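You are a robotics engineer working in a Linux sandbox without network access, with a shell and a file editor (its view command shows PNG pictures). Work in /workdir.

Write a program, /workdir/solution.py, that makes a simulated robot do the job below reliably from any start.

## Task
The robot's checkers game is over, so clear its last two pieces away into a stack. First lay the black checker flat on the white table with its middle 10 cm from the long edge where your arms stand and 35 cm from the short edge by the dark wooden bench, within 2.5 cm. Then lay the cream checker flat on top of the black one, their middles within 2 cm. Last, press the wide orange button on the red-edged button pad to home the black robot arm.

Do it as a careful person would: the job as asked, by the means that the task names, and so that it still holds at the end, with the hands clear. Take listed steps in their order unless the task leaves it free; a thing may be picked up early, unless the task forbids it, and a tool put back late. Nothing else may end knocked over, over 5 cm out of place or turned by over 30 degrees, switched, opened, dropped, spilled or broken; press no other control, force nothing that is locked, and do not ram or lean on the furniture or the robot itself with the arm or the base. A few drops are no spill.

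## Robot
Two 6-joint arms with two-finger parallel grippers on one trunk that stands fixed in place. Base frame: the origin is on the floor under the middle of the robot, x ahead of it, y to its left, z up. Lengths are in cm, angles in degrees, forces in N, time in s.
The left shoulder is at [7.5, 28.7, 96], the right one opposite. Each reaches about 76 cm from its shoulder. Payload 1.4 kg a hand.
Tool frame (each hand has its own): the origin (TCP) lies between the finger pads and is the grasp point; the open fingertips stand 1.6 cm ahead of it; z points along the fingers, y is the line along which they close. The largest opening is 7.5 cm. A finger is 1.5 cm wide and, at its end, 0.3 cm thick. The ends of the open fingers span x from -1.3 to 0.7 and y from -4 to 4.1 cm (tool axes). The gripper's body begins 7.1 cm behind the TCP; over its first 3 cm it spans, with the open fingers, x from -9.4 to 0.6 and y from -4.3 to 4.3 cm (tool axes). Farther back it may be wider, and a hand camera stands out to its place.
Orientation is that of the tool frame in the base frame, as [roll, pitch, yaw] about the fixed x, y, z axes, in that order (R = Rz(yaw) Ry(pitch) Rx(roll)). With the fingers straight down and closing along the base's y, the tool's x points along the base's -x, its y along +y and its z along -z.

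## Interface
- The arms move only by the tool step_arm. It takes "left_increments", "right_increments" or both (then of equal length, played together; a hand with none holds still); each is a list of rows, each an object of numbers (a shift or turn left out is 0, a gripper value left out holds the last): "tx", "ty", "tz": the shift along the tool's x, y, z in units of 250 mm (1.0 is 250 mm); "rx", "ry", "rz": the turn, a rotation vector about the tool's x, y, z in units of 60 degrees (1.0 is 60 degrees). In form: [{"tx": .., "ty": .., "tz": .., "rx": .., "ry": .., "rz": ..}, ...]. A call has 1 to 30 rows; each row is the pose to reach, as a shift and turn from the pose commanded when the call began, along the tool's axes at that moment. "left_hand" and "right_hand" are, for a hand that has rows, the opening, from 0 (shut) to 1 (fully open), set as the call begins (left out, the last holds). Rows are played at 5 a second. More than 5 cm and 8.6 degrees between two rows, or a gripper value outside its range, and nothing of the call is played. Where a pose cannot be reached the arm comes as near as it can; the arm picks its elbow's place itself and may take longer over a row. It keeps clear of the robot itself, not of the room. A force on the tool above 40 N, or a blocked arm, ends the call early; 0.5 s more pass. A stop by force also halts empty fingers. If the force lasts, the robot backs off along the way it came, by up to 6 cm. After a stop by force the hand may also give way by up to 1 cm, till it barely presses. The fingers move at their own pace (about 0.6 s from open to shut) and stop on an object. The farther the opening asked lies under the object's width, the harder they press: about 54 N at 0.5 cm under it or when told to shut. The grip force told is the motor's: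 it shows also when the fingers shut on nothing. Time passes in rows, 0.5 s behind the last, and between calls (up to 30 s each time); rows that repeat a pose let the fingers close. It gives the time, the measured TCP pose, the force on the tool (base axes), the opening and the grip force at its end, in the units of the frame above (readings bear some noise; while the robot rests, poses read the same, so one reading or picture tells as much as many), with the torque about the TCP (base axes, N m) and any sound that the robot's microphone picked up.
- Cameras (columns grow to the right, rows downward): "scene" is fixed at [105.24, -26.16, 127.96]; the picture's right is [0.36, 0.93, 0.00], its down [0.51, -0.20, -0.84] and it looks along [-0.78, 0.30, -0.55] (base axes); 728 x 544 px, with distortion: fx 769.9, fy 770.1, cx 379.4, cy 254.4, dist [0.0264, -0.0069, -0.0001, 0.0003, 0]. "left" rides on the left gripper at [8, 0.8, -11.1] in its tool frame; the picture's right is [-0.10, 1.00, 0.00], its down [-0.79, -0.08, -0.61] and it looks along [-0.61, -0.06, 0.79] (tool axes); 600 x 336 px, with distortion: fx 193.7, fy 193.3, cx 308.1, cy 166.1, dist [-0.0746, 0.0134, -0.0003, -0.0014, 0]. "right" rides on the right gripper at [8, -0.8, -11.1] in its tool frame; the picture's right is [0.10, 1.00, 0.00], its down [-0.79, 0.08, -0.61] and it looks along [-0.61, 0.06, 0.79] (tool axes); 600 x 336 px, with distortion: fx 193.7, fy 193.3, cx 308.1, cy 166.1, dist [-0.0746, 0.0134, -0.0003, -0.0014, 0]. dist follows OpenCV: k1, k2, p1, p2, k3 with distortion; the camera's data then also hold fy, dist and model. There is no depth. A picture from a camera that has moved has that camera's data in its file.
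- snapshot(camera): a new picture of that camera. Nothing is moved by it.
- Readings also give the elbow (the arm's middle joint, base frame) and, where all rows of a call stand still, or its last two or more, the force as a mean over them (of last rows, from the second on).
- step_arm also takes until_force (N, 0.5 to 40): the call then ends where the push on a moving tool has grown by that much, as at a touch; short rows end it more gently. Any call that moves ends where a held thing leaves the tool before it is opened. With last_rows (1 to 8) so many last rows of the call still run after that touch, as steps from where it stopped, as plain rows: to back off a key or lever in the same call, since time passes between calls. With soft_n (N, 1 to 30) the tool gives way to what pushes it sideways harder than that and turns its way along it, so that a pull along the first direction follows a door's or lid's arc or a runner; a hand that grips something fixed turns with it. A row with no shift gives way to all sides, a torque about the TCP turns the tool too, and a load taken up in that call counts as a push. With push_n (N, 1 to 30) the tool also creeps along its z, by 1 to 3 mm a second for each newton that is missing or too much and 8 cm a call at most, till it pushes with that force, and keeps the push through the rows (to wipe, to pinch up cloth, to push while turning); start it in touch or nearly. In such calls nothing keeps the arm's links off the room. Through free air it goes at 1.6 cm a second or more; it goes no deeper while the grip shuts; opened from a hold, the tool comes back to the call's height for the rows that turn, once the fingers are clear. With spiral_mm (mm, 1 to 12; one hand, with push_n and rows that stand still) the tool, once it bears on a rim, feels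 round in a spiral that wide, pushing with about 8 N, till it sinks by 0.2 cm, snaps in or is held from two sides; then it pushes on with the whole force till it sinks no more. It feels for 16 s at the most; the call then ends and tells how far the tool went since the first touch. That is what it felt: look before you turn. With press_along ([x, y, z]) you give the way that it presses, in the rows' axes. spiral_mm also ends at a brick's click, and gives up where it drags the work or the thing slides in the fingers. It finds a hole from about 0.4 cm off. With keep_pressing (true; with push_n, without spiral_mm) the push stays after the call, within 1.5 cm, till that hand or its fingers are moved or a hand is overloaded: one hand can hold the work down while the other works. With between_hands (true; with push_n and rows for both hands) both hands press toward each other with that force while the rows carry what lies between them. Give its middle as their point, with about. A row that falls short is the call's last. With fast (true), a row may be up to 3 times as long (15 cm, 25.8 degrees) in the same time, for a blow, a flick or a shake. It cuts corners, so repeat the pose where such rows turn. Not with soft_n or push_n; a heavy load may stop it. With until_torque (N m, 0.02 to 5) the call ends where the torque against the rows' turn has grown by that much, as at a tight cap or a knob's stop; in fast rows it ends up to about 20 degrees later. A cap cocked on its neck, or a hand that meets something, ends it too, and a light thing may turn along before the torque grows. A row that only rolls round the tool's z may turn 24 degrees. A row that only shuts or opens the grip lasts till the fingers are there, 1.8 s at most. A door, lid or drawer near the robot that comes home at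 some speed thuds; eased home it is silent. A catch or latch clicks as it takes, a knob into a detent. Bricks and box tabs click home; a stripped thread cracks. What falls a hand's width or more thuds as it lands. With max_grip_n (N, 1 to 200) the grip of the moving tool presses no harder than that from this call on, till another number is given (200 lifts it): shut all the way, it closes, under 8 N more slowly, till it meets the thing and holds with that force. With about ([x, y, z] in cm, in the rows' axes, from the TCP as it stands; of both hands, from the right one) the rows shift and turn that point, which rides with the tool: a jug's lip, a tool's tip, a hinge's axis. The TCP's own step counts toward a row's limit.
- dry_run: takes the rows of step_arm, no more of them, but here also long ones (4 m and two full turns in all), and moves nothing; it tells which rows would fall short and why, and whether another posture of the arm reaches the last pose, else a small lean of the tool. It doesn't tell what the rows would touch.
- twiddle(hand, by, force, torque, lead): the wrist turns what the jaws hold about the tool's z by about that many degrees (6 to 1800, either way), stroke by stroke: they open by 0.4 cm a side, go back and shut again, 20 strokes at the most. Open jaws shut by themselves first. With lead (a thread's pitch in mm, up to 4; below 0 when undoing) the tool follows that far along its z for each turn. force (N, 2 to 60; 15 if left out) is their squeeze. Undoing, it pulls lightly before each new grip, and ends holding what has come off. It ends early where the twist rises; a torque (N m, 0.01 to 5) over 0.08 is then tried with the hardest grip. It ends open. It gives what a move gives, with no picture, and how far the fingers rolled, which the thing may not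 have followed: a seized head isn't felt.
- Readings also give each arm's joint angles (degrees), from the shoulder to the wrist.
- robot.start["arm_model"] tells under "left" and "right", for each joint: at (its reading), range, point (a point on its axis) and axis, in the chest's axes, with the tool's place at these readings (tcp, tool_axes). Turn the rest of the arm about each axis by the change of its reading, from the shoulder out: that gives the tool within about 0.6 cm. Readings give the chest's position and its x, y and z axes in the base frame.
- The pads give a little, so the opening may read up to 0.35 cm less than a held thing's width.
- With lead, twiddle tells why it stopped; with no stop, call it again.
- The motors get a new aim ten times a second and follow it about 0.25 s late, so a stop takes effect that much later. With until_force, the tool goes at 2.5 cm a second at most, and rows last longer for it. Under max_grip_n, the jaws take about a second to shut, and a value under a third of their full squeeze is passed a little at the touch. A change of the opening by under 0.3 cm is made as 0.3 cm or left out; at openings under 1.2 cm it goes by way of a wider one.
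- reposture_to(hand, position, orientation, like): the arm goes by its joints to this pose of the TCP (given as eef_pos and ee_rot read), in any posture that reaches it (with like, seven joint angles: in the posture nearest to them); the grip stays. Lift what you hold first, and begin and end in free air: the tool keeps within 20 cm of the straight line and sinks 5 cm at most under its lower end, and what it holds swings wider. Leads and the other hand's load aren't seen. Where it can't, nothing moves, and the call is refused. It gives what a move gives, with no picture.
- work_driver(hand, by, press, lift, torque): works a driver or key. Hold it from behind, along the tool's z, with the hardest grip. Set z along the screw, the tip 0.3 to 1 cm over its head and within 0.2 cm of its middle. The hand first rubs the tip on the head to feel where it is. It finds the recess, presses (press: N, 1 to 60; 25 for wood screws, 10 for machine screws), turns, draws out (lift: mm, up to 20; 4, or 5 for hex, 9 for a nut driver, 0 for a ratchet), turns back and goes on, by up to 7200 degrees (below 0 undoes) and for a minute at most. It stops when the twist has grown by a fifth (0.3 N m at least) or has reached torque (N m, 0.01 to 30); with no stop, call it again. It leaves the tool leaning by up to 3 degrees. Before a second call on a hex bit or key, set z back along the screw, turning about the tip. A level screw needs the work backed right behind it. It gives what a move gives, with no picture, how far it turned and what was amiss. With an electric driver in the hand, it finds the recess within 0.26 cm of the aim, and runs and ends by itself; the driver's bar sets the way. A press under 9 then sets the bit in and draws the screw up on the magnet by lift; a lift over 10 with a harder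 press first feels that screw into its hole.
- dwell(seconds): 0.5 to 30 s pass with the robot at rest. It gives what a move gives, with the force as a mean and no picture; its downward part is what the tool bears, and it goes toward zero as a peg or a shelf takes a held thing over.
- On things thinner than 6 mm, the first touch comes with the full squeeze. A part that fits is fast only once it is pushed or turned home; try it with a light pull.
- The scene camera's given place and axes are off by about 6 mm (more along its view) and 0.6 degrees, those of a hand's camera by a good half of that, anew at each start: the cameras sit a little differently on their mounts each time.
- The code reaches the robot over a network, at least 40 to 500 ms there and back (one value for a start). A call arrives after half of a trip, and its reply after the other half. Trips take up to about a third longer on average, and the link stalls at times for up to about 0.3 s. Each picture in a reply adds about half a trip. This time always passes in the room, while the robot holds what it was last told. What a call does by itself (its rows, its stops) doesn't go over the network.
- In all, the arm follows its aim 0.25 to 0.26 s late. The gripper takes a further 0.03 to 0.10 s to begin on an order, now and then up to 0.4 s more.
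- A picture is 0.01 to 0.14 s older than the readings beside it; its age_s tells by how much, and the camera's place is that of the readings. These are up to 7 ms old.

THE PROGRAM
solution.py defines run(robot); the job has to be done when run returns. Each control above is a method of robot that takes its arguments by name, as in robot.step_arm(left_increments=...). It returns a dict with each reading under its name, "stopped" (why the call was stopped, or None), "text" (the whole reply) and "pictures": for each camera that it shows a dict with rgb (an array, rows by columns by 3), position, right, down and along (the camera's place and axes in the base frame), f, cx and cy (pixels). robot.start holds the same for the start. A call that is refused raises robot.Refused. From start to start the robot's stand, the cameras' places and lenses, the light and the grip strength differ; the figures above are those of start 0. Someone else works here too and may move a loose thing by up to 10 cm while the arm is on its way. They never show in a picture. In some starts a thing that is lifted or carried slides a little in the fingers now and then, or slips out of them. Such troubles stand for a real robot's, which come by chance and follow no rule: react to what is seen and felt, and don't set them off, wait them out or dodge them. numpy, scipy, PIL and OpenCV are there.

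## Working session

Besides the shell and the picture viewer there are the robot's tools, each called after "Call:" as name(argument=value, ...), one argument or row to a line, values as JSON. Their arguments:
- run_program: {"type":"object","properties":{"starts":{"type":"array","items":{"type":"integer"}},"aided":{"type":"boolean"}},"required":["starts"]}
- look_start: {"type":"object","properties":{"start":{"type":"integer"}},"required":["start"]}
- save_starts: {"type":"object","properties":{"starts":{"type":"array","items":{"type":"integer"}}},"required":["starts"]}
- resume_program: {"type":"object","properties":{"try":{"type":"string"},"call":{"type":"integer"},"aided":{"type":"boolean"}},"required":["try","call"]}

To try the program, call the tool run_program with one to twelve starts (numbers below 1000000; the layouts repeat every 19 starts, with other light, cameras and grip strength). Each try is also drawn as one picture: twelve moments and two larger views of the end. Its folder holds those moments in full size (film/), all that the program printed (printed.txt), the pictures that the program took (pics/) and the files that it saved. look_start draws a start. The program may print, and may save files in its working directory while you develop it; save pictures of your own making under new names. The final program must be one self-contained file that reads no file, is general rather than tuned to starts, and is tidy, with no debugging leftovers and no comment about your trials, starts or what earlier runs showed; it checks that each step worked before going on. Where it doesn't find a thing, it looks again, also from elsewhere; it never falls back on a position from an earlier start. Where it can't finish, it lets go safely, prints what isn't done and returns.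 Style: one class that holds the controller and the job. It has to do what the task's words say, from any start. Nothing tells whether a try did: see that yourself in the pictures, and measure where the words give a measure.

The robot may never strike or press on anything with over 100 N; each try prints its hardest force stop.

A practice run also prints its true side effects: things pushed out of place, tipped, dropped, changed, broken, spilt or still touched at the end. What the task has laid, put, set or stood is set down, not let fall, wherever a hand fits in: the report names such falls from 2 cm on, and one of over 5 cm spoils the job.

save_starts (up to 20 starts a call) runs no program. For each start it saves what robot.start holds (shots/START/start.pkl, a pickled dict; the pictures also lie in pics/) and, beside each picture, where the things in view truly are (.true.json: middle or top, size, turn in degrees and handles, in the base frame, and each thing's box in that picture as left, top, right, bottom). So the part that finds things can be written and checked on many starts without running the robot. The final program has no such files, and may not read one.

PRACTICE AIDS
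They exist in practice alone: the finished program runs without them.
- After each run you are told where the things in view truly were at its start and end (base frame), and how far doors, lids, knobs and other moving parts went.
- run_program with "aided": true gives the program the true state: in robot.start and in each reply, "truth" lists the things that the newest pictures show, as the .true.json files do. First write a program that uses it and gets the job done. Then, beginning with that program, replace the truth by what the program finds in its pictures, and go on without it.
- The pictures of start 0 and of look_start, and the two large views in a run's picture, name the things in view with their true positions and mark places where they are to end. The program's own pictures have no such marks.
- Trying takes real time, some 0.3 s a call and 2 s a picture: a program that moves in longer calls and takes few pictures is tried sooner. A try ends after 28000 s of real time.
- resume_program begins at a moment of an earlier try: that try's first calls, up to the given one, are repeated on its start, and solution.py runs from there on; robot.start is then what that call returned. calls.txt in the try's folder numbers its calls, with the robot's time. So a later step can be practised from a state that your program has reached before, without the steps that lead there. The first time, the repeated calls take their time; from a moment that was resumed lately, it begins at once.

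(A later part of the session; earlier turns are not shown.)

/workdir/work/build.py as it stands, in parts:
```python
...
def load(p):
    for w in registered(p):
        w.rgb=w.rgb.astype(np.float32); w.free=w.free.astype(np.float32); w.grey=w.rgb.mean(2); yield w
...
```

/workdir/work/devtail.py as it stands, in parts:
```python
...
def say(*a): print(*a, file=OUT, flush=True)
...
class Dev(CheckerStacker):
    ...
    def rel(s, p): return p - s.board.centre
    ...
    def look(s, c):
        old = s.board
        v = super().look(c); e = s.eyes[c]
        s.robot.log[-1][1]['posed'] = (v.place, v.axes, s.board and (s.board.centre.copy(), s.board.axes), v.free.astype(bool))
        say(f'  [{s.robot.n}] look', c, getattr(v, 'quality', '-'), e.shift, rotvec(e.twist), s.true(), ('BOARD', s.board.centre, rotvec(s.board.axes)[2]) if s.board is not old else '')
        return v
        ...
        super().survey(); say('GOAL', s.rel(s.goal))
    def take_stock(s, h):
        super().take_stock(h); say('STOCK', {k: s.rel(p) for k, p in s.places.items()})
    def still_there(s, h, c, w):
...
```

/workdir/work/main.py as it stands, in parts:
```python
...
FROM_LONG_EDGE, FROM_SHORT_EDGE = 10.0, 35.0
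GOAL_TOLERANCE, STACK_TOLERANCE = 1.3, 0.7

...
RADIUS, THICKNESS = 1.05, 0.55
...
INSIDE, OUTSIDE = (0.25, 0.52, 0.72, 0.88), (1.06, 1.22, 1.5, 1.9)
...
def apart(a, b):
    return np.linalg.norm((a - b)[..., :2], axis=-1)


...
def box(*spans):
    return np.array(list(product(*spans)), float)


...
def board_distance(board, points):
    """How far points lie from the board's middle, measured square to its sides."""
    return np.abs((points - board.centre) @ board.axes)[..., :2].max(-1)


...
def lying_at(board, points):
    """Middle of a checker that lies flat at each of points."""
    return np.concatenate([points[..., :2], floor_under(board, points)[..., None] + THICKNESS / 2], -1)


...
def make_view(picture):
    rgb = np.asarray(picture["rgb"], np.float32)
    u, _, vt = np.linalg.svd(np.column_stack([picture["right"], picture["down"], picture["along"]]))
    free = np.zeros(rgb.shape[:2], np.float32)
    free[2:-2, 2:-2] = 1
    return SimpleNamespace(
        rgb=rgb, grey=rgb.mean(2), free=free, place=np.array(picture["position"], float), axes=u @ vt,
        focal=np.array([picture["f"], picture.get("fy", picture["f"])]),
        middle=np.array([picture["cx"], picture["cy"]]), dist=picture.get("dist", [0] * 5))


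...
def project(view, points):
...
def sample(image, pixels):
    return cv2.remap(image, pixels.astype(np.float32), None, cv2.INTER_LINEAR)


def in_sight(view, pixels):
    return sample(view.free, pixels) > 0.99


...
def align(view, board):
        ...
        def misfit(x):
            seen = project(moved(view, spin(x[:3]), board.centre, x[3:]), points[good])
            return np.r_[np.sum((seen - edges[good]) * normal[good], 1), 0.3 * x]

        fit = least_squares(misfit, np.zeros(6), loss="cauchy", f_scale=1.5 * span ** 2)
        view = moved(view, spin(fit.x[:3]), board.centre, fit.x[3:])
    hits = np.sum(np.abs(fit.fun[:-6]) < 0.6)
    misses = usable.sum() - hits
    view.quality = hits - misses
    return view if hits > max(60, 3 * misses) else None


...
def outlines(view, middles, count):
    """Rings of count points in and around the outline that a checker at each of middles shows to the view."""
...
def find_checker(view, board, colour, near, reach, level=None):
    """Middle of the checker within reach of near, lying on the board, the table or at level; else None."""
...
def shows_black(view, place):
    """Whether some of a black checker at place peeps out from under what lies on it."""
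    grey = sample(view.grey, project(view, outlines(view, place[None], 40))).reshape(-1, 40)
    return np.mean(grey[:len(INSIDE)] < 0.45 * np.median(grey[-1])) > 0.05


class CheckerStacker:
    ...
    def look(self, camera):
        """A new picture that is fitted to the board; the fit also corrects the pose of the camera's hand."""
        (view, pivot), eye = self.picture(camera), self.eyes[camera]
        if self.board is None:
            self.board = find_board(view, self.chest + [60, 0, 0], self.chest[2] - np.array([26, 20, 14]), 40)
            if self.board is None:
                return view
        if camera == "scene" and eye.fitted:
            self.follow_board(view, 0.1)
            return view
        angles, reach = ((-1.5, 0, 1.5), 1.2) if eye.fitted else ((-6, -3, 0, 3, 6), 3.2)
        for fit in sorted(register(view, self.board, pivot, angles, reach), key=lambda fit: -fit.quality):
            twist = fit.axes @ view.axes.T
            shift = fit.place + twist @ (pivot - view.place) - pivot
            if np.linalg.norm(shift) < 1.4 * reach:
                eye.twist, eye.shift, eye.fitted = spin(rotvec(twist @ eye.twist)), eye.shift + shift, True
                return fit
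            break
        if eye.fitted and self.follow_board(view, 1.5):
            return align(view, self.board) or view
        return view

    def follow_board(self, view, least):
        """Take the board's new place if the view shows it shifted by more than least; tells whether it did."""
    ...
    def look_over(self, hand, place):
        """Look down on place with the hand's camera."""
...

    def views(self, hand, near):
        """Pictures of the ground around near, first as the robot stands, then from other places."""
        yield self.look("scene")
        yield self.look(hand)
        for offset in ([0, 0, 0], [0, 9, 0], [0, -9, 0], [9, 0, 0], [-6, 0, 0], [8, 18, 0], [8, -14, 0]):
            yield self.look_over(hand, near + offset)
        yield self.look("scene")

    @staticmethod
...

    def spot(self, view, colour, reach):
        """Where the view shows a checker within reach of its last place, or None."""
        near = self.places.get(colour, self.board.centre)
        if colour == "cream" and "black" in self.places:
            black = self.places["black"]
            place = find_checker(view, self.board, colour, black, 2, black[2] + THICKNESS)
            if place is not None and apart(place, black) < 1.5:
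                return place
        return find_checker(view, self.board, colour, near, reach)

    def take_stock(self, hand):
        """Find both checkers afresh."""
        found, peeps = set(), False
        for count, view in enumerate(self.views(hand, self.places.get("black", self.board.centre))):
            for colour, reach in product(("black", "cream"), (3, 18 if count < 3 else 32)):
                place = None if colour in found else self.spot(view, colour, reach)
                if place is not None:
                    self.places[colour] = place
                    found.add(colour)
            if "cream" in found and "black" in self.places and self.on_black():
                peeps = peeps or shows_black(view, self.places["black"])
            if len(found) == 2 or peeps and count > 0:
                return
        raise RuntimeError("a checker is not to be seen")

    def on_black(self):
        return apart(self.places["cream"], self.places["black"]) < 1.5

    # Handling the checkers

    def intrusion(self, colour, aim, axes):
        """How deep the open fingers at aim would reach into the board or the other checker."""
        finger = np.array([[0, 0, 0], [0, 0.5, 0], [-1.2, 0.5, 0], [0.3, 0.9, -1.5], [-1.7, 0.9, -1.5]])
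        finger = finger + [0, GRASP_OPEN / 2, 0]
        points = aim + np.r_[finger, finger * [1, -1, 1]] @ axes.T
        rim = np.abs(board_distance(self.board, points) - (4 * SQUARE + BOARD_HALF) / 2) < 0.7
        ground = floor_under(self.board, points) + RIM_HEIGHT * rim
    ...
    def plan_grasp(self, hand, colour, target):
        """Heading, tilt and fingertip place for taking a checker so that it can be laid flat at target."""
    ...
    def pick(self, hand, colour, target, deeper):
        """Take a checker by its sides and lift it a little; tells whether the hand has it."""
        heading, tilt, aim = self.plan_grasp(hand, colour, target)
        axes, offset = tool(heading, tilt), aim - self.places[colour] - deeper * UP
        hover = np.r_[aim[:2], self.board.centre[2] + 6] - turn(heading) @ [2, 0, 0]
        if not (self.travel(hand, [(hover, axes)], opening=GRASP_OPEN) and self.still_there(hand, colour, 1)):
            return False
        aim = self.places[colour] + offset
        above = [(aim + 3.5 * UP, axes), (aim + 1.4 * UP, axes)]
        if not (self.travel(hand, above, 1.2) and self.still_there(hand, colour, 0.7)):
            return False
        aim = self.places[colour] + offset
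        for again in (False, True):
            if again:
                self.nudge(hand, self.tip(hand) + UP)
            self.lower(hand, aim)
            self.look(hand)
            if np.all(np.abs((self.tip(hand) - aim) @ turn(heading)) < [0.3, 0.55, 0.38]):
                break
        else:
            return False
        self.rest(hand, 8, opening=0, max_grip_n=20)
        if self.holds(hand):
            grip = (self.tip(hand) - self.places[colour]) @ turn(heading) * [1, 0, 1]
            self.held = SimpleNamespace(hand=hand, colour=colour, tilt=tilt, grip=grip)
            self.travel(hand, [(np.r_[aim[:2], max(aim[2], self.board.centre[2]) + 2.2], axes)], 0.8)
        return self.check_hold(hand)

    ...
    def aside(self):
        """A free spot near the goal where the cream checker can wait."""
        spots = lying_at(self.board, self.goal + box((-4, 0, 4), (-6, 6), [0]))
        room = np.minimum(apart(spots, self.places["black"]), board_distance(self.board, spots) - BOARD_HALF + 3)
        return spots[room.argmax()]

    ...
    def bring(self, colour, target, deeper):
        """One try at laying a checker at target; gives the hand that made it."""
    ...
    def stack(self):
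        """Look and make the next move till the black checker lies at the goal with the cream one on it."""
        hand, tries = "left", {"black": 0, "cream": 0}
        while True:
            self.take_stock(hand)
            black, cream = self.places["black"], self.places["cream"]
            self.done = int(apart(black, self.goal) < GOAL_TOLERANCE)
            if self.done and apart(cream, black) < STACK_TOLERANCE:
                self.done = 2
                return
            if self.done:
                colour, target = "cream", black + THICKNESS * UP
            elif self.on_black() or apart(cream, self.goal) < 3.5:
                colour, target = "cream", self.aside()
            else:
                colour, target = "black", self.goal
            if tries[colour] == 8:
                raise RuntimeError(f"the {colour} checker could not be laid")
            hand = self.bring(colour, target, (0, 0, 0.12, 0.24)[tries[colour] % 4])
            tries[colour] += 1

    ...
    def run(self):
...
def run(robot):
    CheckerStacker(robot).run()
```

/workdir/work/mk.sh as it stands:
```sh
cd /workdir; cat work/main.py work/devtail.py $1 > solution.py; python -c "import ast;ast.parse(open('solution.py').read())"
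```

View /tmp/m.png

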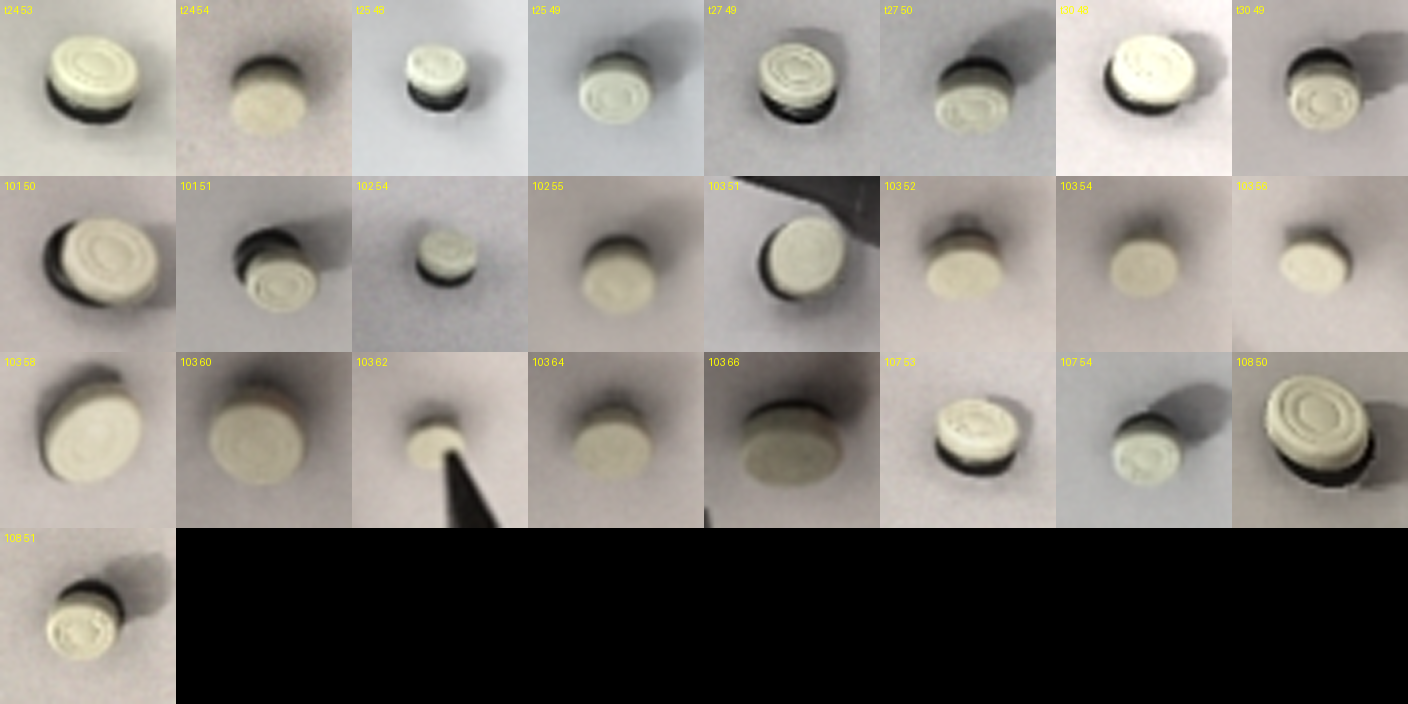

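```bash
cd /workdir && python - <<'E'
import pickle
log=pickle.load(open('runs/011_start103/log.pkl','rb'))
print([x for x in log[7][1]['truth'] if x['name']=='checker'])
E
python - <<'E'
s=open('/workdir/work/main.py').read()
a=s.index("    def spot(self, view, colour, reach):"); b=s.index("    # Handling the checkers")
s=s[:a]+'''    def spot(self, view, colour, reach):
        """Where the view shows a checker within reach of its last place, or None."""
        near = self.places.get(colour, self.board.centre)
        if colour == "cream" and "black" in self.places:
            black = self.places["black"]
            place = find_checker(view, self.board, colour, black, 2, black[2] + THICKNESS)
            if place is not None and apart(place, black) < COVERING:
                return place
        place = find_checker(view, self.board, colour, near, reach)
        covered = colour == "black" and place is not None and self.on_black() and apart(place, near) < COVERING
        return None if covered else place

    def take_stock(self, hand, skip=0):
        """Find both checkers afresh. Under the cream one, the black one only has to peep out at its last place."""
        sightings, peeps = {"cream": [], "black": []}, False
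        for count, view in enumerate(self.views(hand, self.places.get("black", self.board.centre), skip)):
            peeps = peeps or self.on_black() and shows_black(view, self.places["black"])
            for colour, seen in sightings.items():
                place = self.spot(view, colour, 2) if colour in self.places else None
                if place is None and not seen and view.fitted and not (colour == "black" and peeps and self.on_black()):
                    place = self.spot(view, colour, 18 if count < 3 else 32)
                if place is not None:
                    seen.append(place)
                    self.places[colour] = np.r_[np.mean(seen, 0)[:2], place[2]]
            if count > 0 and sightings["cream"] and (sightings["black"] or peeps and self.on_black()):
                return
        if not (sightings["cream"] and self.on_black()):
            raise RuntimeError("a checker is not to be seen")

    def on_black(self):
        return len(self.places) == 2 and apart(self.places["cream"], self.places["black"]) < COVERING

'''+s[b:]
s=s.replace("GOAL_TOLERANCE, STACK_TOLERANCE = 1.3, 0.7","GOAL_TOLERANCE, STACK_TOLERANCE, COVERING = 1.3, 0.75, 1.5")
s=s.replace('''    def views(self, hand, near):
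        """Pictures of the ground around near, first as the robot stands, then from other places."""
        yield self.look("scene")
        yield self.look(hand)
        for offset in ([0, 0, 0], [0, 9, 0], [0, -9, 0], [9, 0, 0], [-6, 0, 0], [8, 18, 0], [8, -14, 0]):
            yield self.look_over(hand, near + offset)
        yield self.look("scene")
''','''    def views(self, hand, near, skip=0):
        """Pictures of the ground around near: as the robot stands, then from other places; the first skip come last."""
        stands = ["scene", hand, (0, 0), (0, 9), (0, -9), (9, 0), "scene", (-6, 0), (8, 18), (8, -14)]
        for stand in stands[skip:] + stands[:skip]:
            yield self.look(stand) if stand in self.eyes else self.look_over(hand, near + [*stand, 0])
''')
s=s.replace('''        rgb=rgb, grey=rgb.mean(2), free=free, place=''','''        rgb=rgb, grey=rgb.mean(2), free=free, fitted=False, place=''')
s=s.replace("    view.quality = hits - misses\n","    view.fitted, view.quality = True, hits - misses\n")
s=s.replace('''            self.follow_board(view, 0.1)
            return view''','''            self.follow_board(view, 0.1)
            view.fitted = True
            return view''')
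s=s.replace('''    grey = sample(view.grey, project(view, outlines(view, place[None], 40))).reshape(-1, 40)
    return np.mean(grey[:len(INSIDE)] < 0.45 * np.median(grey[-1])) > 0.05''','''    pixels = project(view, outlines(view, place[None], 40)).reshape(-1, 40, 2)
    grey = sample(view.grey, pixels)
    dark = (grey < 0.45 * np.median(grey[-1])) & in_sight(view, pixels)
    return dark[:len(INSIDE)].mean() > 0.05''')
s=s.replace('''        heading, tilt, aim = self.plan_grasp(hand, colour, target)
        axes,''','''        grasp = self.plan_grasp(hand, colour, target)
        if grasp is None:
            return False
        heading, tilt, aim = grasp
        axes,''')
s=s.replace("box((-4, 0, 4), (-6, 6), [0])","box((-4, 0), (-5, 6), [0])")
s=s.replace('''        hand, tries = "left", {"black": 0, "cream": 0}
        while True:
            self.take_stock(hand)
''','''        hand, tries = "left", {"black": 0, "cream": 0}
        while True:
            self.take_stock(hand, max(max(tries.values()) - 1, 0))
''')
open('/workdir/work/main.py','w').write(s)
s=open('/workdir/work/devtail.py').read()
s=s.replace('''    def take_stock(s, h):
        super().take_stock(h);''','''    def take_stock(s, h, k=0):
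        super().take_stock(h, k);''').replace("v.free.astype(bool))","v.free.astype(bool)); s.robot.log[-1][1]['fitted'] = v.fitted")
open('/workdir/work/devtail.py','w').write(s)
E
```

```text
[{'name': 'checker', 'centre': [60.1, -6.8, 76.1], 'size': [2.1, 2.1, 0.6], 'yaw': 0.0, 'tilt': 0, 'foot_top_z': [75.8, 76.3]}, {'name': 'checker', 'centre': [57.3, -1.3, 76.1], 'size': [2.1, 2.1, 0.6], 'yaw': 0.0, 'tilt': 0, 'foot_top_z': [75.8, 76.3]}]
```

```bash
cd /workdir && cat > work/job_scatter.py <<'E'
class Scatter(Dev):
    def survey(s):
        super().survey(); s.take_stock('left')
        rng = np.random.default_rng(int(s.robot.start['pictures']['scene']['rgb'].sum()))
        orig = dict(s.places)
        for colour in ('black', 'cream', 'black', 'cream'):
            while True:
                a = rng.uniform(0, 2 * np.pi); r = rng.uniform(3, 10)
                t = lying_at(s.board, orig[colour] + [r * np.cos(a), r * np.sin(a), 0])
                d = board_distance(s.board, t)
                if (d < 10 or d > 14.2) and s.rel(t)[0] > -14.5 and min(apart(t, q) for q in s.places.values()) > 3.2: break
            say('SCATTER', colour, s.rel(t))
            try: h = s.bring(colour, t, 0)
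            except RuntimeError as e: say('ERR', e); h = 'left'
            s.places[colour] = orig[colour] + [0, 0, 0]
            s.take_stock(h)
        s.places = dict(orig)
        say('BLIND'); s.bring('black', s.goal, 0)
def JOB(p): Scatter(p).run()
E
bash work/mk.sh work/job_scatter.py
```

```text
(no output)
```

Call:
run_program(
  starts=[103,104,105,106,109],
  aided=true,
)

```text
start 103: the program ran to its end; ended at 280 s after 188 calls; force stops 0; side effects: none; picture: runs/012_start103/film.png
truly, at the start (base frame, cm): checker middle [60.1, -6.8, 76.1], turned 0.0 degrees; white table top [90.3, -19.0, 74.0], turned 0.0 degrees; checker middle [57.3, -1.3, 76.1], turned 0.0 degrees; home button middle [57.5, -31.5, 76.8], slid to -0.0 (shut 0.0, open 0.2); shoulder minus button middle [60.6, -29.9, 76.8], slid to -0.0 (shut 0.0, open 0.2); elbow minus button middle [60.6, -33.1, 76.8], slid to -0.0 (shut 0.0, open 0.2); down button middle [60.6, -36.3, 76.8], slid to -0.0 (shut 0.0, open 0.2); shoulder plus button middle [63.3, -29.9, 76.8], slid to -0.0 (shut 0.0, open 0.2); checkers board middle [60.7, -11.0, 75.0], turned 0.0 degrees; elbow plus button middle [63.3, -33.1, 76.8], slid to -0.0 (shut 0.0, open 0.2); go button middle [60.6, -39.9, 76.8], slid to -0.0 (shut 0.0, open 0.2); up button middle [63.3, -36.3, 76.8], slid to -0.0 (shut 0.0, open 0.2); button pad middle [65.5, -35.0, 75.3], turned -90.0 degrees; save button middle [63.3, -39.9, 76.8], slid to -0.0 (shut 0.0, open 0.2)
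truly, at the end (base frame, cm): checker middle [59.2, 10.1, 74.3], turned 13.0 degrees; white table top [90.3, -19.0, 74.0], turned 0.0 degrees; checker middle [59.3, 10.2, 74.8], turned 12.0 degrees; home button middle [57.5, -31.5, 76.8], slid to -0.0 (shut 0.0, open 0.2); elbow minus button middle [60.6, -33.1, 76.8], slid to -0.0 (shut 0.0, open 0.2); down button middle [60.6, -36.3, 76.8], slid to -0.0 (shut 0.0, open 0.2); shoulder minus button middle [60.6, -29.9, 76.8], slid to -0.0 (shut 0.0, open 0.2); go button middle [60.6, -39.9, 76.8], slid to -0.0 (shut 0.0, open 0.2); elbow plus button middle [63.3, -33.1, 76.8], slid to -0.0 (shut 0.0, open 0.2); up button middle [63.3, -36.3, 76.8], slid to -0.0 (shut 0.0, open 0.2); shoulder plus button middle [63.3, -29.9, 76.8], slid to -0.0 (shut 0.0, open 0.2); save button middle [63.3, -39.9, 76.8], slid to -0.0 (shut 0.0, open 0.2); button pad middle [65.5, -35.0, 75.3], turned -90.0 degrees; button pad power switch middle [67.3, -40.6, 77.0], slid to 1.2 (shut 0.0, open 1.2); checkers board middle [60.3, -10.6, 75.0], turned 1.0 degrees; game clock rocker middle [60.5, -63.7, 80.0], turned to -5.0 degrees (shut -5.0, open 5.0)
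truly, parts that move: home button slides from 0 (shut) to 2 (open) mm: -0 at the start, -0 to 1.9 on the way, -0 at the end; shoulder minus button slides from 0 (shut) to 2 (open) mm: -0 at the start, -0 to -0 on the way, -0 at the end; elbow minus button slides from 0 (shut) to 2 (open) mm: -0 at the start, -0 to -0 on the way, -0 at the end; down button slides from 0 (shut) to 2 (open) mm: -0 at the start, -0 to -0 on the way, -0 at the end; shoulder plus button slides from 0 (shut) to 2 (open) mm: -0 at the start, -0 to -0 on the way, -0 at the end; elbow plus button slides from 0 (shut) to 2 (open) mm: -0 at the start, -0 to -0 on the way, -0 at the end; go button slides from 0 (shut) to 2 (open) mm: -0 at the start, -0 to -0 on the way, -0 at the end; up button slides from 0 (shut) to 2 (open) mm: -0 at the start, -0 to -0 on the way, -0 at the end
The job is done.

start 104: the program ran to its end; ended at 231 s after 197 calls; force stops 0; side effects: none; picture: runs/012_start104/film.png
truly, at the start (base frame, cm): checker middle [50.1, 8.2, 76.1], turned 0.0 degrees; white table top [80.3, -4.0, 74.0], turned 0.0 degrees; checker middle [47.3, 13.7, 76.1], turned 0.0 degrees; home button middle [47.5, -16.5, 76.8], slid to -0.0 (shut 0.0, open 0.2); shoulder minus button middle [50.6, -14.9, 76.8], slid to -0.0 (shut 0.0, open 0.2); elbow minus button middle [50.6, -18.1, 76.8], slid to -0.0 (shut 0.0, open 0.2); down button middle [50.6, -21.3, 76.8], slid to -0.0 (shut 0.0, open 0.2); shoulder plus button middle [53.3, -14.9, 76.8], slid to -0.0 (shut 0.0, open 0.2); elbow plus button middle [53.3, -18.1, 76.8], slid to -0.0 (shut 0.0, open 0.2); go button middle [50.6, -24.9, 76.8], slid to -0.0 (shut 0.0, open 0.2); up button middle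 [53.3, -21.3, 76.8], slid to -0.0 (shut 0.0, open 0.2); button pad middle [55.5, -20.0, 75.3], turned -90.0 degrees; save button middle [53.3, -24.9, 76.8], slid to -0.0 (shut 0.0, open 0.2); checkers board middle [50.7, 4.0, 75.0], turned 0.0 degrees; button pad power switch middle [57.3, -25.6, 77.0], slid to 1.2 (shut 0.0, open 1.2); checkers board folding half middle [63.4, 4.0, 75.4], turned to 0.0 degrees (shut 180.0, open 0.0)
truly, at the end (base frame, cm): checker middle [50.3, 25.4, 74.3], turned 29.0 degrees; white table top [80.3, -4.0, 74.0], turned 0.0 degrees; checker middle [50.3, 25.4, 74.8], turned 59.0 degrees; home button middle [47.5, -16.5, 76.8], slid to -0.0 (shut 0.0, open 0.2); game clock rocker middle [50.5, -48.7, 80.0], turned to -5.0 degrees (shut -5.0, open 5.0); go button middle [50.6, -24.9, 76.8], slid to -0.0 (shut 0.0, open 0.2); down button middle [50.6, -21.3, 76.8], slid to -0.0 (shut 0.0, open 0.2); save button middle [53.3, -24.9, 76.8], slid to -0.0 (shut 0.0, open 0.2); game clock middle [53.4, -49.1, 76.6], turned 82.0 degrees; elbow minus button middle [50.6, -18.1, 76.8], slid to -0.0 (shut 0.0, open 0.2); up button middle [53.3, -21.3, 76.8], slid to -0.0 (shut 0.0, open 0.2); button pad middle [55.5, -20.0, 75.3], turned -90.0 degrees; button pad power switch middle [57.3, -25.6, 77.0], slid to 1.2 (shut 0.0, open 1.2); shoulder minus button middle [50.6, -14.9, 76.8], slid to -0.0 (shut 0.0, open 0.2); elbow plus button middle [53.3, -18.1, 76.8], slid to -0.0 (shut 0.0, open 0.2); game clock power switch middle [57.7, -43.2, 76.2], slid to 1.2 (shut 0.0, open 1.2)
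truly, parts that move: home button slides from 0 (shut) to 2 (open) mm: -0 at the start, -0 to 2.5 on the way, -0 at the end; shoulder minus button slides from 0 (shut) to 2 (open) mm: -0 at the start, -0 to -0 on the way, -0 at the end; elbow minus button slides from 0 (shut) to 2 (open) mm: -0 at the start, -0 to -0 on the way, -0 at the end; down button slides from 0 (shut) to 2 (open) mm: -0 at the start, -0 to -0 on the way, -0 at the end; shoulder plus button slides from 0 (shut) to 2 (open) mm: -0 at the start, -0 to -0 on the way, -0 at the end; elbow plus button slides from 0 (shut) to 2 (open) mm: -0 at the start, -0 to -0 on the way, -0 at the end; go button slides from 0 (shut) to 2 (open) mm: -0 at the start, -0 to -0 on the way, -0 at the end; up button slides from 0 (shut) to 2 (open) mm: -0 at the start, -0 to -0 on the way, -0 at the end
The job is done.

start 105: the program ran to its end; ended at 287 s after 157 calls; force stops 0; side effects: none; picture: runs/012_start105/film.png
truly, at the start (base frame, cm): checker middle [60.1, -1.8, 76.1], turned 0.0 degrees; white table top [90.3, -14.0, 74.0], turned 0.0 degrees; checker middle [57.3, 3.7, 76.1], turned 0.0 degrees; home button middle [57.5, -26.5, 76.8], slid to -0.0 (shut 0.0, open 0.2); shoulder minus button middle [60.6, -24.9, 76.8], slid to -0.0 (shut 0.0, open 0.2); elbow minus button middle [60.6, -28.1, 76.8], slid to -0.0 (shut 0.0, open 0.2); checkers board middle [60.7, -6.0, 75.0], turned 0.0 degrees; scara quill middle [38.9, 83.2, 112.9], slid to 0.0 (shut -0.1, open 9.0); down button middle [60.6, -31.3, 76.8], slid to -0.0 (shut 0.0, open 0.2); shoulder plus button middle [63.3, -24.9, 76.8], slid to -0.0 (shut 0.0, open 0.2); elbow plus button middle [63.3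, -28.1, 76.8], slid to -0.0 (shut 0.0, open 0.2); go button middle [60.6, -34.9, 76.8], slid to -0.0 (shut 0.0, open 0.2); up button middle [63.3, -31.3, 76.8], slid to -0.0 (shut 0.0, open 0.2); button pad middle [65.5, -30.0, 75.3], turned -90.0 degrees
truly, at the end (base frame, cm): checker middle [59.9, 15.5, 74.3], turned 19.0 degrees; checker middle [60.4, 15.3, 74.8], turned 2.0 degrees; home button middle [57.5, -26.5, 76.8], slid to -0.0 (shut 0.0, open 0.2); go button middle [60.6, -34.9, 76.8], slid to -0.0 (shut 0.0, open 0.2); down button middle [60.6, -31.3, 76.8], slid to -0.0 (shut 0.0, open 0.2); elbow minus button middle [60.6, -28.1, 76.8], slid to -0.0 (shut 0.0, open 0.2); shoulder minus button middle [60.6, -24.9, 76.8], slid to -0.0 (shut 0.0, open 0.2); save button middle [63.3, -34.9, 76.8], slid to -0.0 (shut 0.0, open 0.2); up button middle [63.3, -31.3, 76.8], slid to -0.0 (shut 0.0, open 0.2); elbow plus button middle [63.3, -28.1, 76.8], slid to -0.0 (shut 0.0, open 0.2); button pad middle [65.5, -30.0, 75.3], turned -90.0 degrees; shoulder plus button middle [63.3, -24.9, 76.8], slid to -0.0 (shut 0.0, open 0.2); button pad power switch middle [67.3, -35.6, 77.0], slid to 1.2 (shut 0.0, open 1.2); game clock rocker middle [60.5, -58.7, 80.0], turned to -5.0 degrees (shut -5.0, open 5.0); game clock middle [63.4, -59.1, 76.6], turned 82.0 degrees
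truly, parts that move: home button slides from 0 (shut) to 2 (open) mm: -0 at the start, -0 to 2.5 on the way, -0 at the end; shoulder minus button slides from 0 (shut) to 2 (open) mm: -0 at the start, -0 to -0 on the way, -0 at the end; elbow minus button slides from 0 (shut) to 2 (open) mm: -0 at the start, -0 to -0 on the way, -0 at the end; scara quill slides from -1 (shut) to 90 (open) mm: 0 at the start, 0 to 0 on the way, 0 at the end; down button slides from 0 (shut) to 2 (open) mm: -0 at the start, -0 to -0 on the way, -0 at the end; shoulder plus button slides from 0 (shut) to 2 (open) mm: -0 at the start, -0 to -0 on the way, -0 at the end; elbow plus button slides from 0 (shut) to 2 (open) mm: -0 at the start, -0 to -0 on the way, -0 at the end; go button slides from 0 (shut) to 2 (open) mm: -0 at the start, -0 to -0 on the way, -0 at the end
The job is done.

start 106: the program ran to its end; ended at 229 s after 195 calls; force stops 0; side effects: none; picture: runs/012_start106/film.png
truly, at the start (base frame, cm): checker middle [50.1, 13.2, 76.1], turned 0.0 degrees; white table top [80.3, 1.0, 74.0], turned 0.0 degrees; checker middle [47.3, 18.7, 76.1], turned 0.0 degrees; home button middle [47.5, -11.5, 76.8], slid to -0.0 (shut 0.0, open 0.2); shoulder minus button middle [50.6, -9.9, 76.8], slid to -0.0 (shut 0.0, open 0.2); elbow minus button middle [50.6, -13.1, 76.8], slid to -0.0 (shut 0.0, open 0.2); down button middle [50.6, -16.3, 76.8], slid to -0.0 (shut 0.0, open 0.2); shoulder plus button middle [53.3, -9.9, 76.8], slid to -0.0 (shut 0.0, open 0.2); go button middle [50.6, -19.9, 76.8], slid to -0.0 (shut 0.0, open 0.2); elbow plus button middle [53.3, -13.1, 76.8], slid to -0.0 (shut 0.0, open 0.2); checkers board middle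 [50.7, 9.0, 75.0], turned 0.0 degrees; up button middle [53.3, -16.3, 76.8], slid to -0.0 (shut 0.0, open 0.2); button pad middle [55.5, -15.0, 75.3], turned -90.0 degrees; save button middle [53.3, -19.9, 76.8], slid to -0.0 (shut 0.0, open 0.2); button pad power switch middle [57.3, -20.6, 77.0], slid to 1.2 (shut 0.0, open 1.2); checkers board folding half middle [63.4, 9.0, 75.4], turned to 0.0 degrees (shut 180.0, open 0.0)
truly, at the end (base frame, cm): checker middle [50.1, 30.5, 74.3], turned 12.0 degrees; white table top [80.3, 1.0, 74.0], turned 0.0 degrees; checker middle [49.9, 30.8, 74.8], turned 12.0 degrees; home button middle [47.5, -11.5, 76.8], slid to -0.0 (shut 0.0, open 0.2); game clock rocker middle [50.5, -43.7, 80.0], turned to -5.0 degrees (shut -5.0, open 5.0); game clock middle [53.4, -44.1, 76.6], turned 82.0 degrees; go button middle [50.6, -19.9, 76.8], slid to -0.0 (shut 0.0, open 0.2); save button middle [53.3, -19.9, 76.8], slid to -0.0 (shut 0.0, open 0.2); down button middle [50.6, -16.3, 76.8], slid to -0.0 (shut 0.0, open 0.2); game clock power switch middle [57.7, -38.2, 76.2], slid to 1.2 (shut 0.0, open 1.2); game clock time button middle [57.1, -44.0, 76.0], slid to -0.0 (shut 0.0, open 0.2); up button middle [53.3, -16.3, 76.8], slid to -0.0 (shut 0.0, open 0.2); elbow minus button middle [50.6, -13.1, 76.8], slid to -0.0 (shut 0.0, open 0.2); game clock reset button middle [56.7, -47.1, 76.0], slid to -0.0 (shut 0.0, open 0.2); button pad power switch middle [57.3, -20.6, 77.0], slid to 1.2 (shut 0.0, open 1.2); button pad middle [55.5, -15.0, 75.3], turned -90.0 degrees
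truly, parts that move: home button slides from 0 (shut) to 2 (open) mm: -0 at the start, -0 to 2.5 on the way, -0 at the end; shoulder minus button slides from 0 (shut) to 2 (open) mm: -0 at the start, -0 to -0 on the way, -0 at the end; elbow minus button slides from 0 (shut) to 2 (open) mm: -0 at the start, -0 to -0 on the way, -0 at the end; down button slides from 0 (shut) to 2 (open) mm: -0 at the start, -0 to -0 on the way, -0 at the end; shoulder plus button slides from 0 (shut) to 2 (open) mm: -0 at the start, -0 to -0 on the way, -0 at the end; go button slides from 0 (shut) to 2 (open) mm: -0 at the start, -0 to -0 on the way, -0 at the end; elbow plus button slides from 0 (shut) to 2 (open) mm: -0 at the start, -0 to -0 on the way, -0 at the end; up button slides from 0 (shut) to 2 (open) mm: -0 at the start, -0 to -0 on the way, -0 at the end
The job is done.

start 109: the program ran to its end; ended at 187 s after 153 calls; force stops 0; side effects: none; picture: runs/012_start109/film.png
truly, at the start (base frame, cm): checker middle [55.1, 13.2, 76.1], turned 0.0 degrees; white table top [85.3, 1.0, 74.0], turned 0.0 degrees; checker middle [52.3, 18.7, 76.1], turned 0.0 degrees; home button middle [52.5, -11.5, 76.8], slid to -0.0 (shut 0.0, open 0.2); shoulder minus button middle [55.6, -9.9, 76.8], slid to -0.0 (shut 0.0, open 0.2); elbow minus button middle [55.6, -13.1, 76.8], slid to -0.0 (shut 0.0, open 0.2); down button middle [55.6, -16.3, 76.8], slid to -0.0 (shut 0.0, open 0.2); go button middle [55.6, -19.9, 76.8], slid to -0.0 (shut 0.0, open 0.2); shoulder plus button middle [58.3, -9.9, 76.8], slid to -0.0 (shut 0.0, open 0.2); elbow plus button middle [58.3, -13.1, 76.8], slid to -0.0 (shut 0.0, open 0.2); up button middle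 [58.3, -16.3, 76.8], slid to -0.0 (shut 0.0, open 0.2); button pad middle [60.5, -15.0, 75.3], turned -90.0 degrees; save button middle [58.3, -19.9, 76.8], slid to -0.0 (shut 0.0, open 0.2); checkers board middle [55.7, 9.0, 75.0], turned 0.0 degrees; button pad power switch middle [62.3, -20.6, 77.0], slid to 1.2 (shut 0.0, open 1.2); game clock rocker middle [55.5, -43.7, 80.0], turned to -5.0 degrees (shut -5.0, open 5.0)
truly, at the end (base frame, cm): checker middle [55.2, 30.3, 74.3], turned 19.0 degrees; white table top [85.3, 1.0, 74.0], turned 0.0 degrees; checker middle [54.9, 30.2, 74.8], turned 13.0 degrees; home button middle [52.5, -11.5, 76.8], slid to -0.0 (shut 0.0, open 0.2); game clock rocker middle [55.5, -43.7, 80.0], turned to -5.0 degrees (shut -5.0, open 5.0); go button middle [55.6, -19.9, 76.8], slid to -0.0 (shut 0.0, open 0.2); game clock middle [58.4, -44.1, 76.6], turned 82.0 degrees; down button middle [55.6, -16.3, 76.8], slid to -0.0 (shut 0.0, open 0.2); save button middle [58.3, -19.9, 76.8], slid to -0.0 (shut 0.0, open 0.2); elbow minus button middle [55.6, -13.1, 76.8], slid to -0.0 (shut 0.0, open 0.2); up button middle [58.3, -16.3, 76.8], slid to -0.0 (shut 0.0, open 0.2); game clock power switch middle [62.7, -38.2, 76.2], slid to 1.2 (shut 0.0, open 1.2); button pad middle [60.5, -15.0, 75.3], turned -90.0 degrees; button pad power switch middle [62.3, -20.6, 77.0], slid to 1.2 (shut 0.0, open 1.2); shoulder minus button middle [55.6, -9.9, 76.8], slid to -0.0 (shut 0.0, open 0.2); elbow plus button middle [58.3, -13.1, 76.8], slid to -0.0 (shut 0.0, open 0.2)
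truly, parts that move: home button slides from 0 (shut) to 2 (open) mm: -0 at the start, -0 to 2.1 on the way, -0 at the end; shoulder minus button slides from 0 (shut) to 2 (open) mm: -0 at the start, -0 to -0 on the way, -0 at the end; elbow minus button slides from 0 (shut) to 2 (open) mm: -0 at the start, -0 to -0 on the way, -0 at the end; down button slides from 0 (shut) to 2 (open) mm: -0 at the start, -0 to -0 on the way, -0 at the end; go button slides from 0 (shut) to 2 (open) mm: -0 at the start, -0 to -0 on the way, -0 at the end; shoulder plus button slides from 0 (shut) to 2 (open) mm: -0 at the start, -0 to -0 on the way, -0 at the end; elbow plus button slides from 0 (shut) to 2 (open) mm: -0 at the start, -0 to -0 on the way, -0 at the end; up button slides from 0 (shut) to 2 (open) mm: -0 at the start, -0 to -0 on the way, -0 at the end
The job is done.
```

```bash
cd /workdir; cat > work/brief.sh <<'E'
for r in "$@"; do echo "== $r"; grep -E "^(SCATTER|STOCK|PICK |MISSED|SLIPPED|ERR|BLIND|NOCLICK|STOP|DROP|GOAL)|there False" $r/out.txt | sed -e "s/array//g; s/[(){}']//g; s/  */ /g; s/black/B/g; s/cream/C/g; s/\[ /[/g; s/ ,/,/g" | cut -c1-90 | paste -sd'|' ; done
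E
bash work/brief.sh runs/012_*
```

```text
== runs/012_start103
GOAL [-7.12 21.49 -1.52]|STOCK C: [-9.59, 9.67, 0.28], B: [-6.94, 4.13, 0.28]|SCATTER B [0.54 5.53 0.28]|PICK right B 0 45 0|STOCK C: [-9.75, 9.69, 0.28], B: [0.67, 5.63, 0.28]|SCATTER C [-7.63 15.67 -1.52]|PICK left C 0 36 0|STOCK C: [-7.61, 15.56, -1.52], B: [0.75, 5.58, 0.28]|SCATTER B [-3.27 -3.54 0.28]|PICK right B 0 47 0|STOCK C: [-7.65, 15.52, -1.52], B: [-3.56, -3.48, 0.28]|SCATTER C [-5.84 6.87 0.28]|PICK left C 0 44 0| there False [-7.61 15.44 -1.52]|MISSED 3.59 None [-7.73 15.45 -0.5 ]|STOCK C: [-4.74, -4., 0.83], B: [-3.62, -3.58, 0.28]|BLIND|PICK left B 0 45 0| there False [-6.95 4.02 0.28]|MISSED 3.59 None [-8. 5.27 5.79]|STOCK C: [-7.73, 15.43, -1.52], B: [-3.52, -3.56, 0.28]|PICK right B 0 38 0|STOCK C: [-7.64, 15.51, -1.52], B: [-4.97, 6.56, 0.28]|PICK left B 0 45 0|STOCK C: [-7.06, 15.11, -1.52], B: [-7.33, 20.7, -1.52]|PICK left C 0 33 0| there False [-7.1 15.15 -1.52]|MISSED 3.59 None [-7.14 15.29 -0.23]|STOCK C: [-7.08, 15.13, -1.52], B: [-7.33, 20.72, -1.52]|PICK left C 0 33 0|STOCK C: [-7.25, 20.78, -0.97], B: [-7.33, 20.72, -1.52]|STOCK C: [-7.33, 20.68, -0.97], B: [-6.87, 20.39, -1.52]
== runs/012_start104
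GOAL [-7.12 21.49 -1.52]|STOCK C: [-9.72, 9.62, 0.28], B: [-6.92, 4.15, 0.28]|SCATTER B [2.58 5.12 0.28]|PICK left B 0 30 0|STOCK C: [-9.73, 9.71, 0.28], B: [2.59, 5.13, 0.28]|SCATTER C [-9.4 14.21 -1.52]|PICK left C 0 15 0|STOCK C: [-9.7, 14.84, -1.52], B: [2.49, 5.15, 0.28]|SCATTER B [-14.48 7.33 -1.52]|PICK left B 0 30 0|STOCK C: [-9.8, 14.77, -1.52], B: [-14.81, 7.42, -1.52]|SCATTER C [-9.81 4.52 0.28]|PICK left C -30 15 0|MISSED 3.6 None [-10.07 14.91 -1. ]|STOCK C: [-9.84, 14.75, -1.52], B: [-14.77, 7.38, -1.52]|BLIND|PICK left B 0 15 0| there False [-7.16 4.57 0.28]|MISSED 3.6 None [-9.25 5.68 6.08]|STOCK C: [-9.88, 14.77, -1.52], B: [-14.81, 7.4, -1.52]|PICK left B 0 15 0|STOCK C: [-9.84, 14.77, -1.52], B: [-7.16, 21.82, -1.52]|PICK left C -30 15 0|MISSED 3.59 None [-10.04 15.11 -1.22]|STOCK C: [-9.88, 14.71, -1.52], B: [-7.18, 21.76, -1.52]|PICK left C -45 15 0|STOCK C: [-7.05, 21.88, -0.97], B: [-7.18, 21.88, -1.52]|STOCK C: [-7.03, 21.8, -0.97], B: [-7.18, 21.88, -1.52]
== runs/012_start105
GOAL [-7.1 21.64 -1.52]|STOCK C: [-9.61, 9.63, 0.28], B: [-6.88, 4.17, 0.28]|SCATTER B [1.09 1.73 0.28]|PICK right B 0 48 0|STOCK C: [-9.79, 9.64, 0.28], B: [1.07, 1.66, 0.28]|SCATTER C [-8.87 4.88 0.28]|PICK left C 0 36 0|STOCK C: [-9.29, 4.72, 0.28], B: [1.12, 1.67, 0.28]|SCATTER B [-4.81 0.14 0.28]|PICK right B 0 47 0|STOCK C: [-9.48, 4.78, 0.28], B: [-4.88, 0.07, 0.28]|SCATTER C [-2.41 7.78 0.28]|PICK left C 0 42 0| there False [-9.27 4.7 0.28]|MISSED 3.58 None [-9.11 4.76 1.64]|STOCK C: [-9.43, 4.75, 0.28], B: [-4.8, 0.07, 0.28]|BLIND|PICK left B 0 40 0| there False [-6.16 3.71 0.28]|MISSED 3.58 None [-7.94 4.56 5.73]|STOCK C: [-9.36, 4.75, 0.28], B: [-4.79, 0.05, 0.28]|PICK left B 0 45 0|STOCK C: [-8.86, 5.5, 0.28], B: [-5.4, 17.19, -1.52]|PICK left C 0 28 0|STOCK C: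 [-4.88, 17., -0.97], B: [-5.48, 17.31, -1.52]|STOCK C: [-4.9, 17.02, -0.97], B: [-5.48, 17.31, -1.52]
== runs/012_start106
GOAL [-6.8 21.31 -1.52]|STOCK C: [-9.55, 9.66, 0.28], B: [-6.88, 4.21, 0.28]|SCATTER B [-0.24 6.75 0.28]|PICK left B 0 19 0|STOCK C: [-4.38, 8.65, 0.83], B: [-0.26, 6.65, 0.28]|SCATTER C [-5.95 4.67 0.28]|PICK left C 0 15 0| there False [0.78 7.57 0.83]|MISSED 3.6 None [-6.7 8.94 5.79]|STOCK C: [-9.69, 9.71, 0.28], B: [-0.28, 6.67, 0.28]|SCATTER B [-14.38 6.73 -1.52]|PICK left B 0 19 0|STOCK C: [-9.54, 9.82, 0.28], B: [-14.6, 6.65, -1.52]|SCATTER C [-13.8 16.82 -1.52]|PICK left C 0 15 0|STOCK C: [-15.4, 4.74, -1.52], B: [-14.6, 6.63, -1.52]|BLIND|PICK left B 0 15 0| there False [-7.02 4.36 0.28]|MISSED 3.6 None [-9.18 5.25 5.97]|STOCK C: [-15.4, 4.74, -1.52], B: [-14.58, 6.61, -1.52]|PICK left B 45 15 0|MISSED 3.6 None [-14.9 6.37 -0.96]|STOCK C: [-15.4, 4.74, -1.52], B: [-14.62, 6.61, -1.52]|PICK left B 0 15 0|STOP stopped in row 15 left hand: the held thing left the tool; the commanded pose is now |SLIPPED 0.0 [-7.41 21.45 1.69]|STOCK C: [-13.82, 16.68, -1.52], B: [-7.81, 19.46, -1.52]|PICK left B 0 15 0.12|STOCK C: [-13.82, 16.7, -1.52], B: [-6.94, 21.52, -1.52]|PICK left C 0 15 0|STOCK C: [-7.13, 21.96, -0.97], B: [-6.94, 21.48, -1.52]|STOCK C: [-7.19, 21.98, -0.97], B: [-6.94, 21.48, -1.52]
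== runs/012_start109
GOAL [-7.12 21.19 -1.52]|STOCK C: [-9.6, 9.59, 0.28], B: [-6.88, 4.15, 0.28]|SCATTER B [-3.56 1.42 0.28]|PICK left B 0 26 0|STOCK C: [-9.64, 9.65, 0.28], B: [-3.61, 1.4, 0.28]|SCATTER C [-3.61 17.12 -1.52]|PICK left C 0 18 0|STOCK C: [-3.72, 17.2, -1.52], B: [-3.6, 1.34, 0.28]|SCATTER B [-9.14 -4.84 0.28]|PICK left B 0 26 0|STOCK C: [-3.71, 17.07, -1.52], B: [-9.12, -4.85, 0.28]|SCATTER C [-14.24 8.7 -1.52]|PICK left C 0 18 0| there False [-3.71 17.07 -1.52]|MISSED 3.58 None [-3.83 17.37 -0.22]|STOCK C: [-9., 17.15, -1.52], B: [-9.29, -4.41, 0.28]|BLIND|PICK left B 0 17 0| there False [-7. 4.19 0.28]|MISSED 3.58 None [-9.08 4.7 5.86]|STOCK C: [-8.98, 17.17, -1.52], B: [-9.1, -4.83, 0.28]|PICK left B 0 21 0|STOCK C: [-9.04, 17.15, -1.52], B: [-7.03, 21.31, -1.52]|PICK left C 0 15 0|STOCK C: [-7.22, 21.25, -0.97], B: [-7.03, 21.35, -1.52]|STOCK C: [-7.15, 21.33, -0.97], B: [-7.03, 21.35, -1.52]
```

```bash
cd /workdir && grep -v -e nudge runs/012_start105/out.txt | sed -n '/BLIND/,$p' | sed -e 's/np.float64//; s/array//; s/  */ /g'| cut -c1-170 | head -50; echo; grep -v -e nudge runs/012_start109/out.txt | grep -A12 'SCATTER cream \[-14' | sed -e 's/np.float64//; s/array//g; s/  */ /g'| cut -c1-170
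```

```text
BLIND
PICK left black 0 40 0
 [92] look left 251 [-0.19 -0.12 0.05] [-0.11 -3.87 -0.53] [-4.9 0.1 0.3]t0 [-9.4 5. 0.3]t0 
 there False [-6.16 3.71 0.28]
MISSED 3.58 None [-7.94 4.56 5.73]
 [94] look scene - [-0.13 -0.54 -0.12] [ 0.39 -0.09 -0. ] [-4.9 0.1 0.3]t0 [-9.4 5. 0.3]t0 
 [95] look left 256 [-0.22 -0.22 0.09] [ 0. -3.9 -0.48] [-4.9 0.1 0.3]t0 [-9.4 5. 0.3]t0 
STOCK {'cream': ([-9.36, 4.75, 0.28]), 'black': array([-4.79, 0.05, 0.28])}
PICK left black 0 45 0
 [97] look left 269 [-0.09 0.2 0.11] [-0.11 -3.78 -0.26] [-4.9 0.1 0.3]t0 [-9.4 5. 0.3]t0 
 there True [-4.67 0.09 0.28]
 [99] look left 225 [-0.24 0.32 0.1 ] [-0.31 -3.74 -0.28] [-4.9 0.1 0.3]t0 [-9.4 5. 0.3]t0 
 there True [-4.71 0.01 0.28]
 rest [-4.62 -0.05 0.27] 3.58 0.0
 [103] look left 140 [-0.35 0.36 0.05] [-0.23 -3.7 -0.36] [-4.9 0.1 0.3]t0 [-9.4 5. 0.3]t0 
 rest [-4.73 -0.06 0.18] 2.0 16.7
PICKED 2.0 [ 0.02 -0. -0.09] [-4.76 0.05 1.23]
CARRIED 1.98 [-6.55 21.22 1.44]
 [107] look left - [-0.35 0.36 0.05] [-0.23 -3.7 -0.36] [-5.38 17.15 1.8 ]t1 [-8.98 5.75 0.3 ]t0 
 rest [-6.6 21.1 -1.52] 1.98 16.3
 rest [-6.61 21.11 -1.54] 3.58 0.1
 [114] look scene - [-0.13 -0.54 -0.12] [ 0.39 -0.09 -0. ] [-5.38 17.25 -1.5 ]t0 [-8.98 5.75 0.3 ]t0 ('BOARD', ([65.66, -1.45, 75.18]), (-4.721146265413057))
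 [115] look left 219 [-0.17 0.26 0.39] [ 0.52 -3.94 -0.34] [-5.38 17.25 -1.5 ]t0 [-8.98 5.75 0.3 ]t0 
STOCK {'cream': ([-8.86, 5.5 , 0.28]), 'black': array([-5.4 , 17.19, -1.52])}
PICK left cream 0 28 0
 [117] look left 203 [ 0.09 0.03 -0.11] [-0.11 -3.92 -0.54] [-5.38 17.25 -1.5 ]t0 [-8.98 5.75 0.3 ]t0 
 there True [-8.78 5.5 0.28]
 [119] look left 157 [ 0.17 0.11 -0.16] [-0.29 -3.84 -0.62] [-5.38 17.25 -1.5 ]t0 [-8.98 5.75 0.3 ]t0 
 there True [-8.98 5.62 0.28]
 rest [-8.83 5.78 0.18] 3.58 0.0
 [123] look left 129 [ 0.09 -0.03 -0.17] [-0.3 -3.87 -0.84] [-5.38 17.25 -1.5 ]t0 [-8.98 5.75 0.3 ]t0 
 rest [-8.93 5.59 0.15] 1.98 19.4
PICKED 1.98 [ 0.05 -0. -0.13] [-9.32 5.65 1.64]
CARRIED 1.98 [-5.26 16.95 1.76]
 [127] look left 172 [-0.27 0.13 0.11] [ 0.48 -3.71 -0.6 ] [-5.48 17.25 -1.5 ]t0 [-5.38 16.95 2. ]t1 
 there True [-5.48 17.31 -1.52]
 rest [-5.27 17.13 -0.93] 1.98 19.7
 rest [-5.3 17.14 -0.86] 3.58 0.0
 [137] look scene - [-0.13 -0.54 -0.12] [ 0.39 -0.09 -0. ] [-5.48 17.25 -1.5 ]t0 [-4.98 17.05 -1. ]t0 
 [138] look left 199 [-0.09 0.08 0.07] [ 0.48 -3.8 -0.56] [-5.48 17.25 -1.5 ]t0 [-4.98 17.05 -1. ]t0 
STOCK {'cream': ([-4.88, 17. , -0.97]), 'black': array([-5.48, 17.31, -1.52])}
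 [140] look scene - [-0.13 -0.54 -0.12] [ 0.39 -0.09 -0. ] [-5.48 17.25 -1.5 ]t0 [-4.98 17.05 -1. ]t0 
 [142] look right 370 [ 0.17 -0.05 -1.04] [-1.09 2.24 1.32] [-5.48 17.25 -1.5 ]t0 [-4.98 17.05 -1. ]t0 
 [144] look right 347 [ 0.19 0.09 -1.04] [-1. 2.33 1.45] [-5.48 17.25 -1.5 ]t0 [-4.98 17.05 -1. ]t0 
HEARD click
PRESSED [ -7.8 -24.7 1.05]
 [153] look scene - [-0.13 -0.54 -0.12] [ 0.39 -0.09 -0. ] [-5.48 17.25 -1.5 ]t0 [-4.98 17.05 -1. ]t0 
 [154] look left 128 [0.1 0.84 0.36] [ 1.52 -3.61 -1.51] [-4.98 17.05 -1. ]t0 
 [156] look left 209 [-0.03 0.27 -0.02] [ 0.44 -3.73 -0.46] [-5.48 17.25 -1.5 ]t0 [-4.98 17.05 -1. ]t0 
STOCK {'cream': ([-4.9 , 17.02, -0.97]), 'black': array([-5.48, 17.31, -1.52])}

SCATTER cream [-14.24 8.7 -1.52]
PICK left cream 0 18 0
 [79] look left 247 [-0.06 -0.47 -0.47] [-2.33 -2.31 -0.36] [-9.1 -4.9 0.3]t0 [-3.7 17. -1.5]t0 
 there True [-3.71 17.07 -1.52]
 [81] look left 195 [-0.02 -0.13 -0.53] [-2.34 -2.29 -0.05] [-9.1 -4.9 0.3]t0 [-9. 17.2 -1.5]t0 
 there False [-3.71 17.07 -1.52]
MISSED 3.58 None [-3.83 17.37 -0.22]
 [83] look scene - [ 0.02 -0.13 0.02] [ 0.1 0.01 -0. ] [-9.1 -4.9 0.3]t0 [-9. 17.2 -1.5]t0 
 [84] look left 262 [-0.01 -0.28 -0.51] [-2.34 -2.2 -0.03] [-9.1 -4.9 0.3]t0 [-9. 17.2 -1.5]t0 
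STOCK {'cream': ([-9. , 17.15, -1.52]), 'black': ([-9.29, -4.41, 0.28])}
BLIND
PICK left black 0 17 0
 [86] look left 245 [ 0. -0.47 -0.7 ] [-2.65 -1.62 -0.03] [-9.1 -4.9 0.3]t0 [-9. 17.2 -1.5]t0 
```

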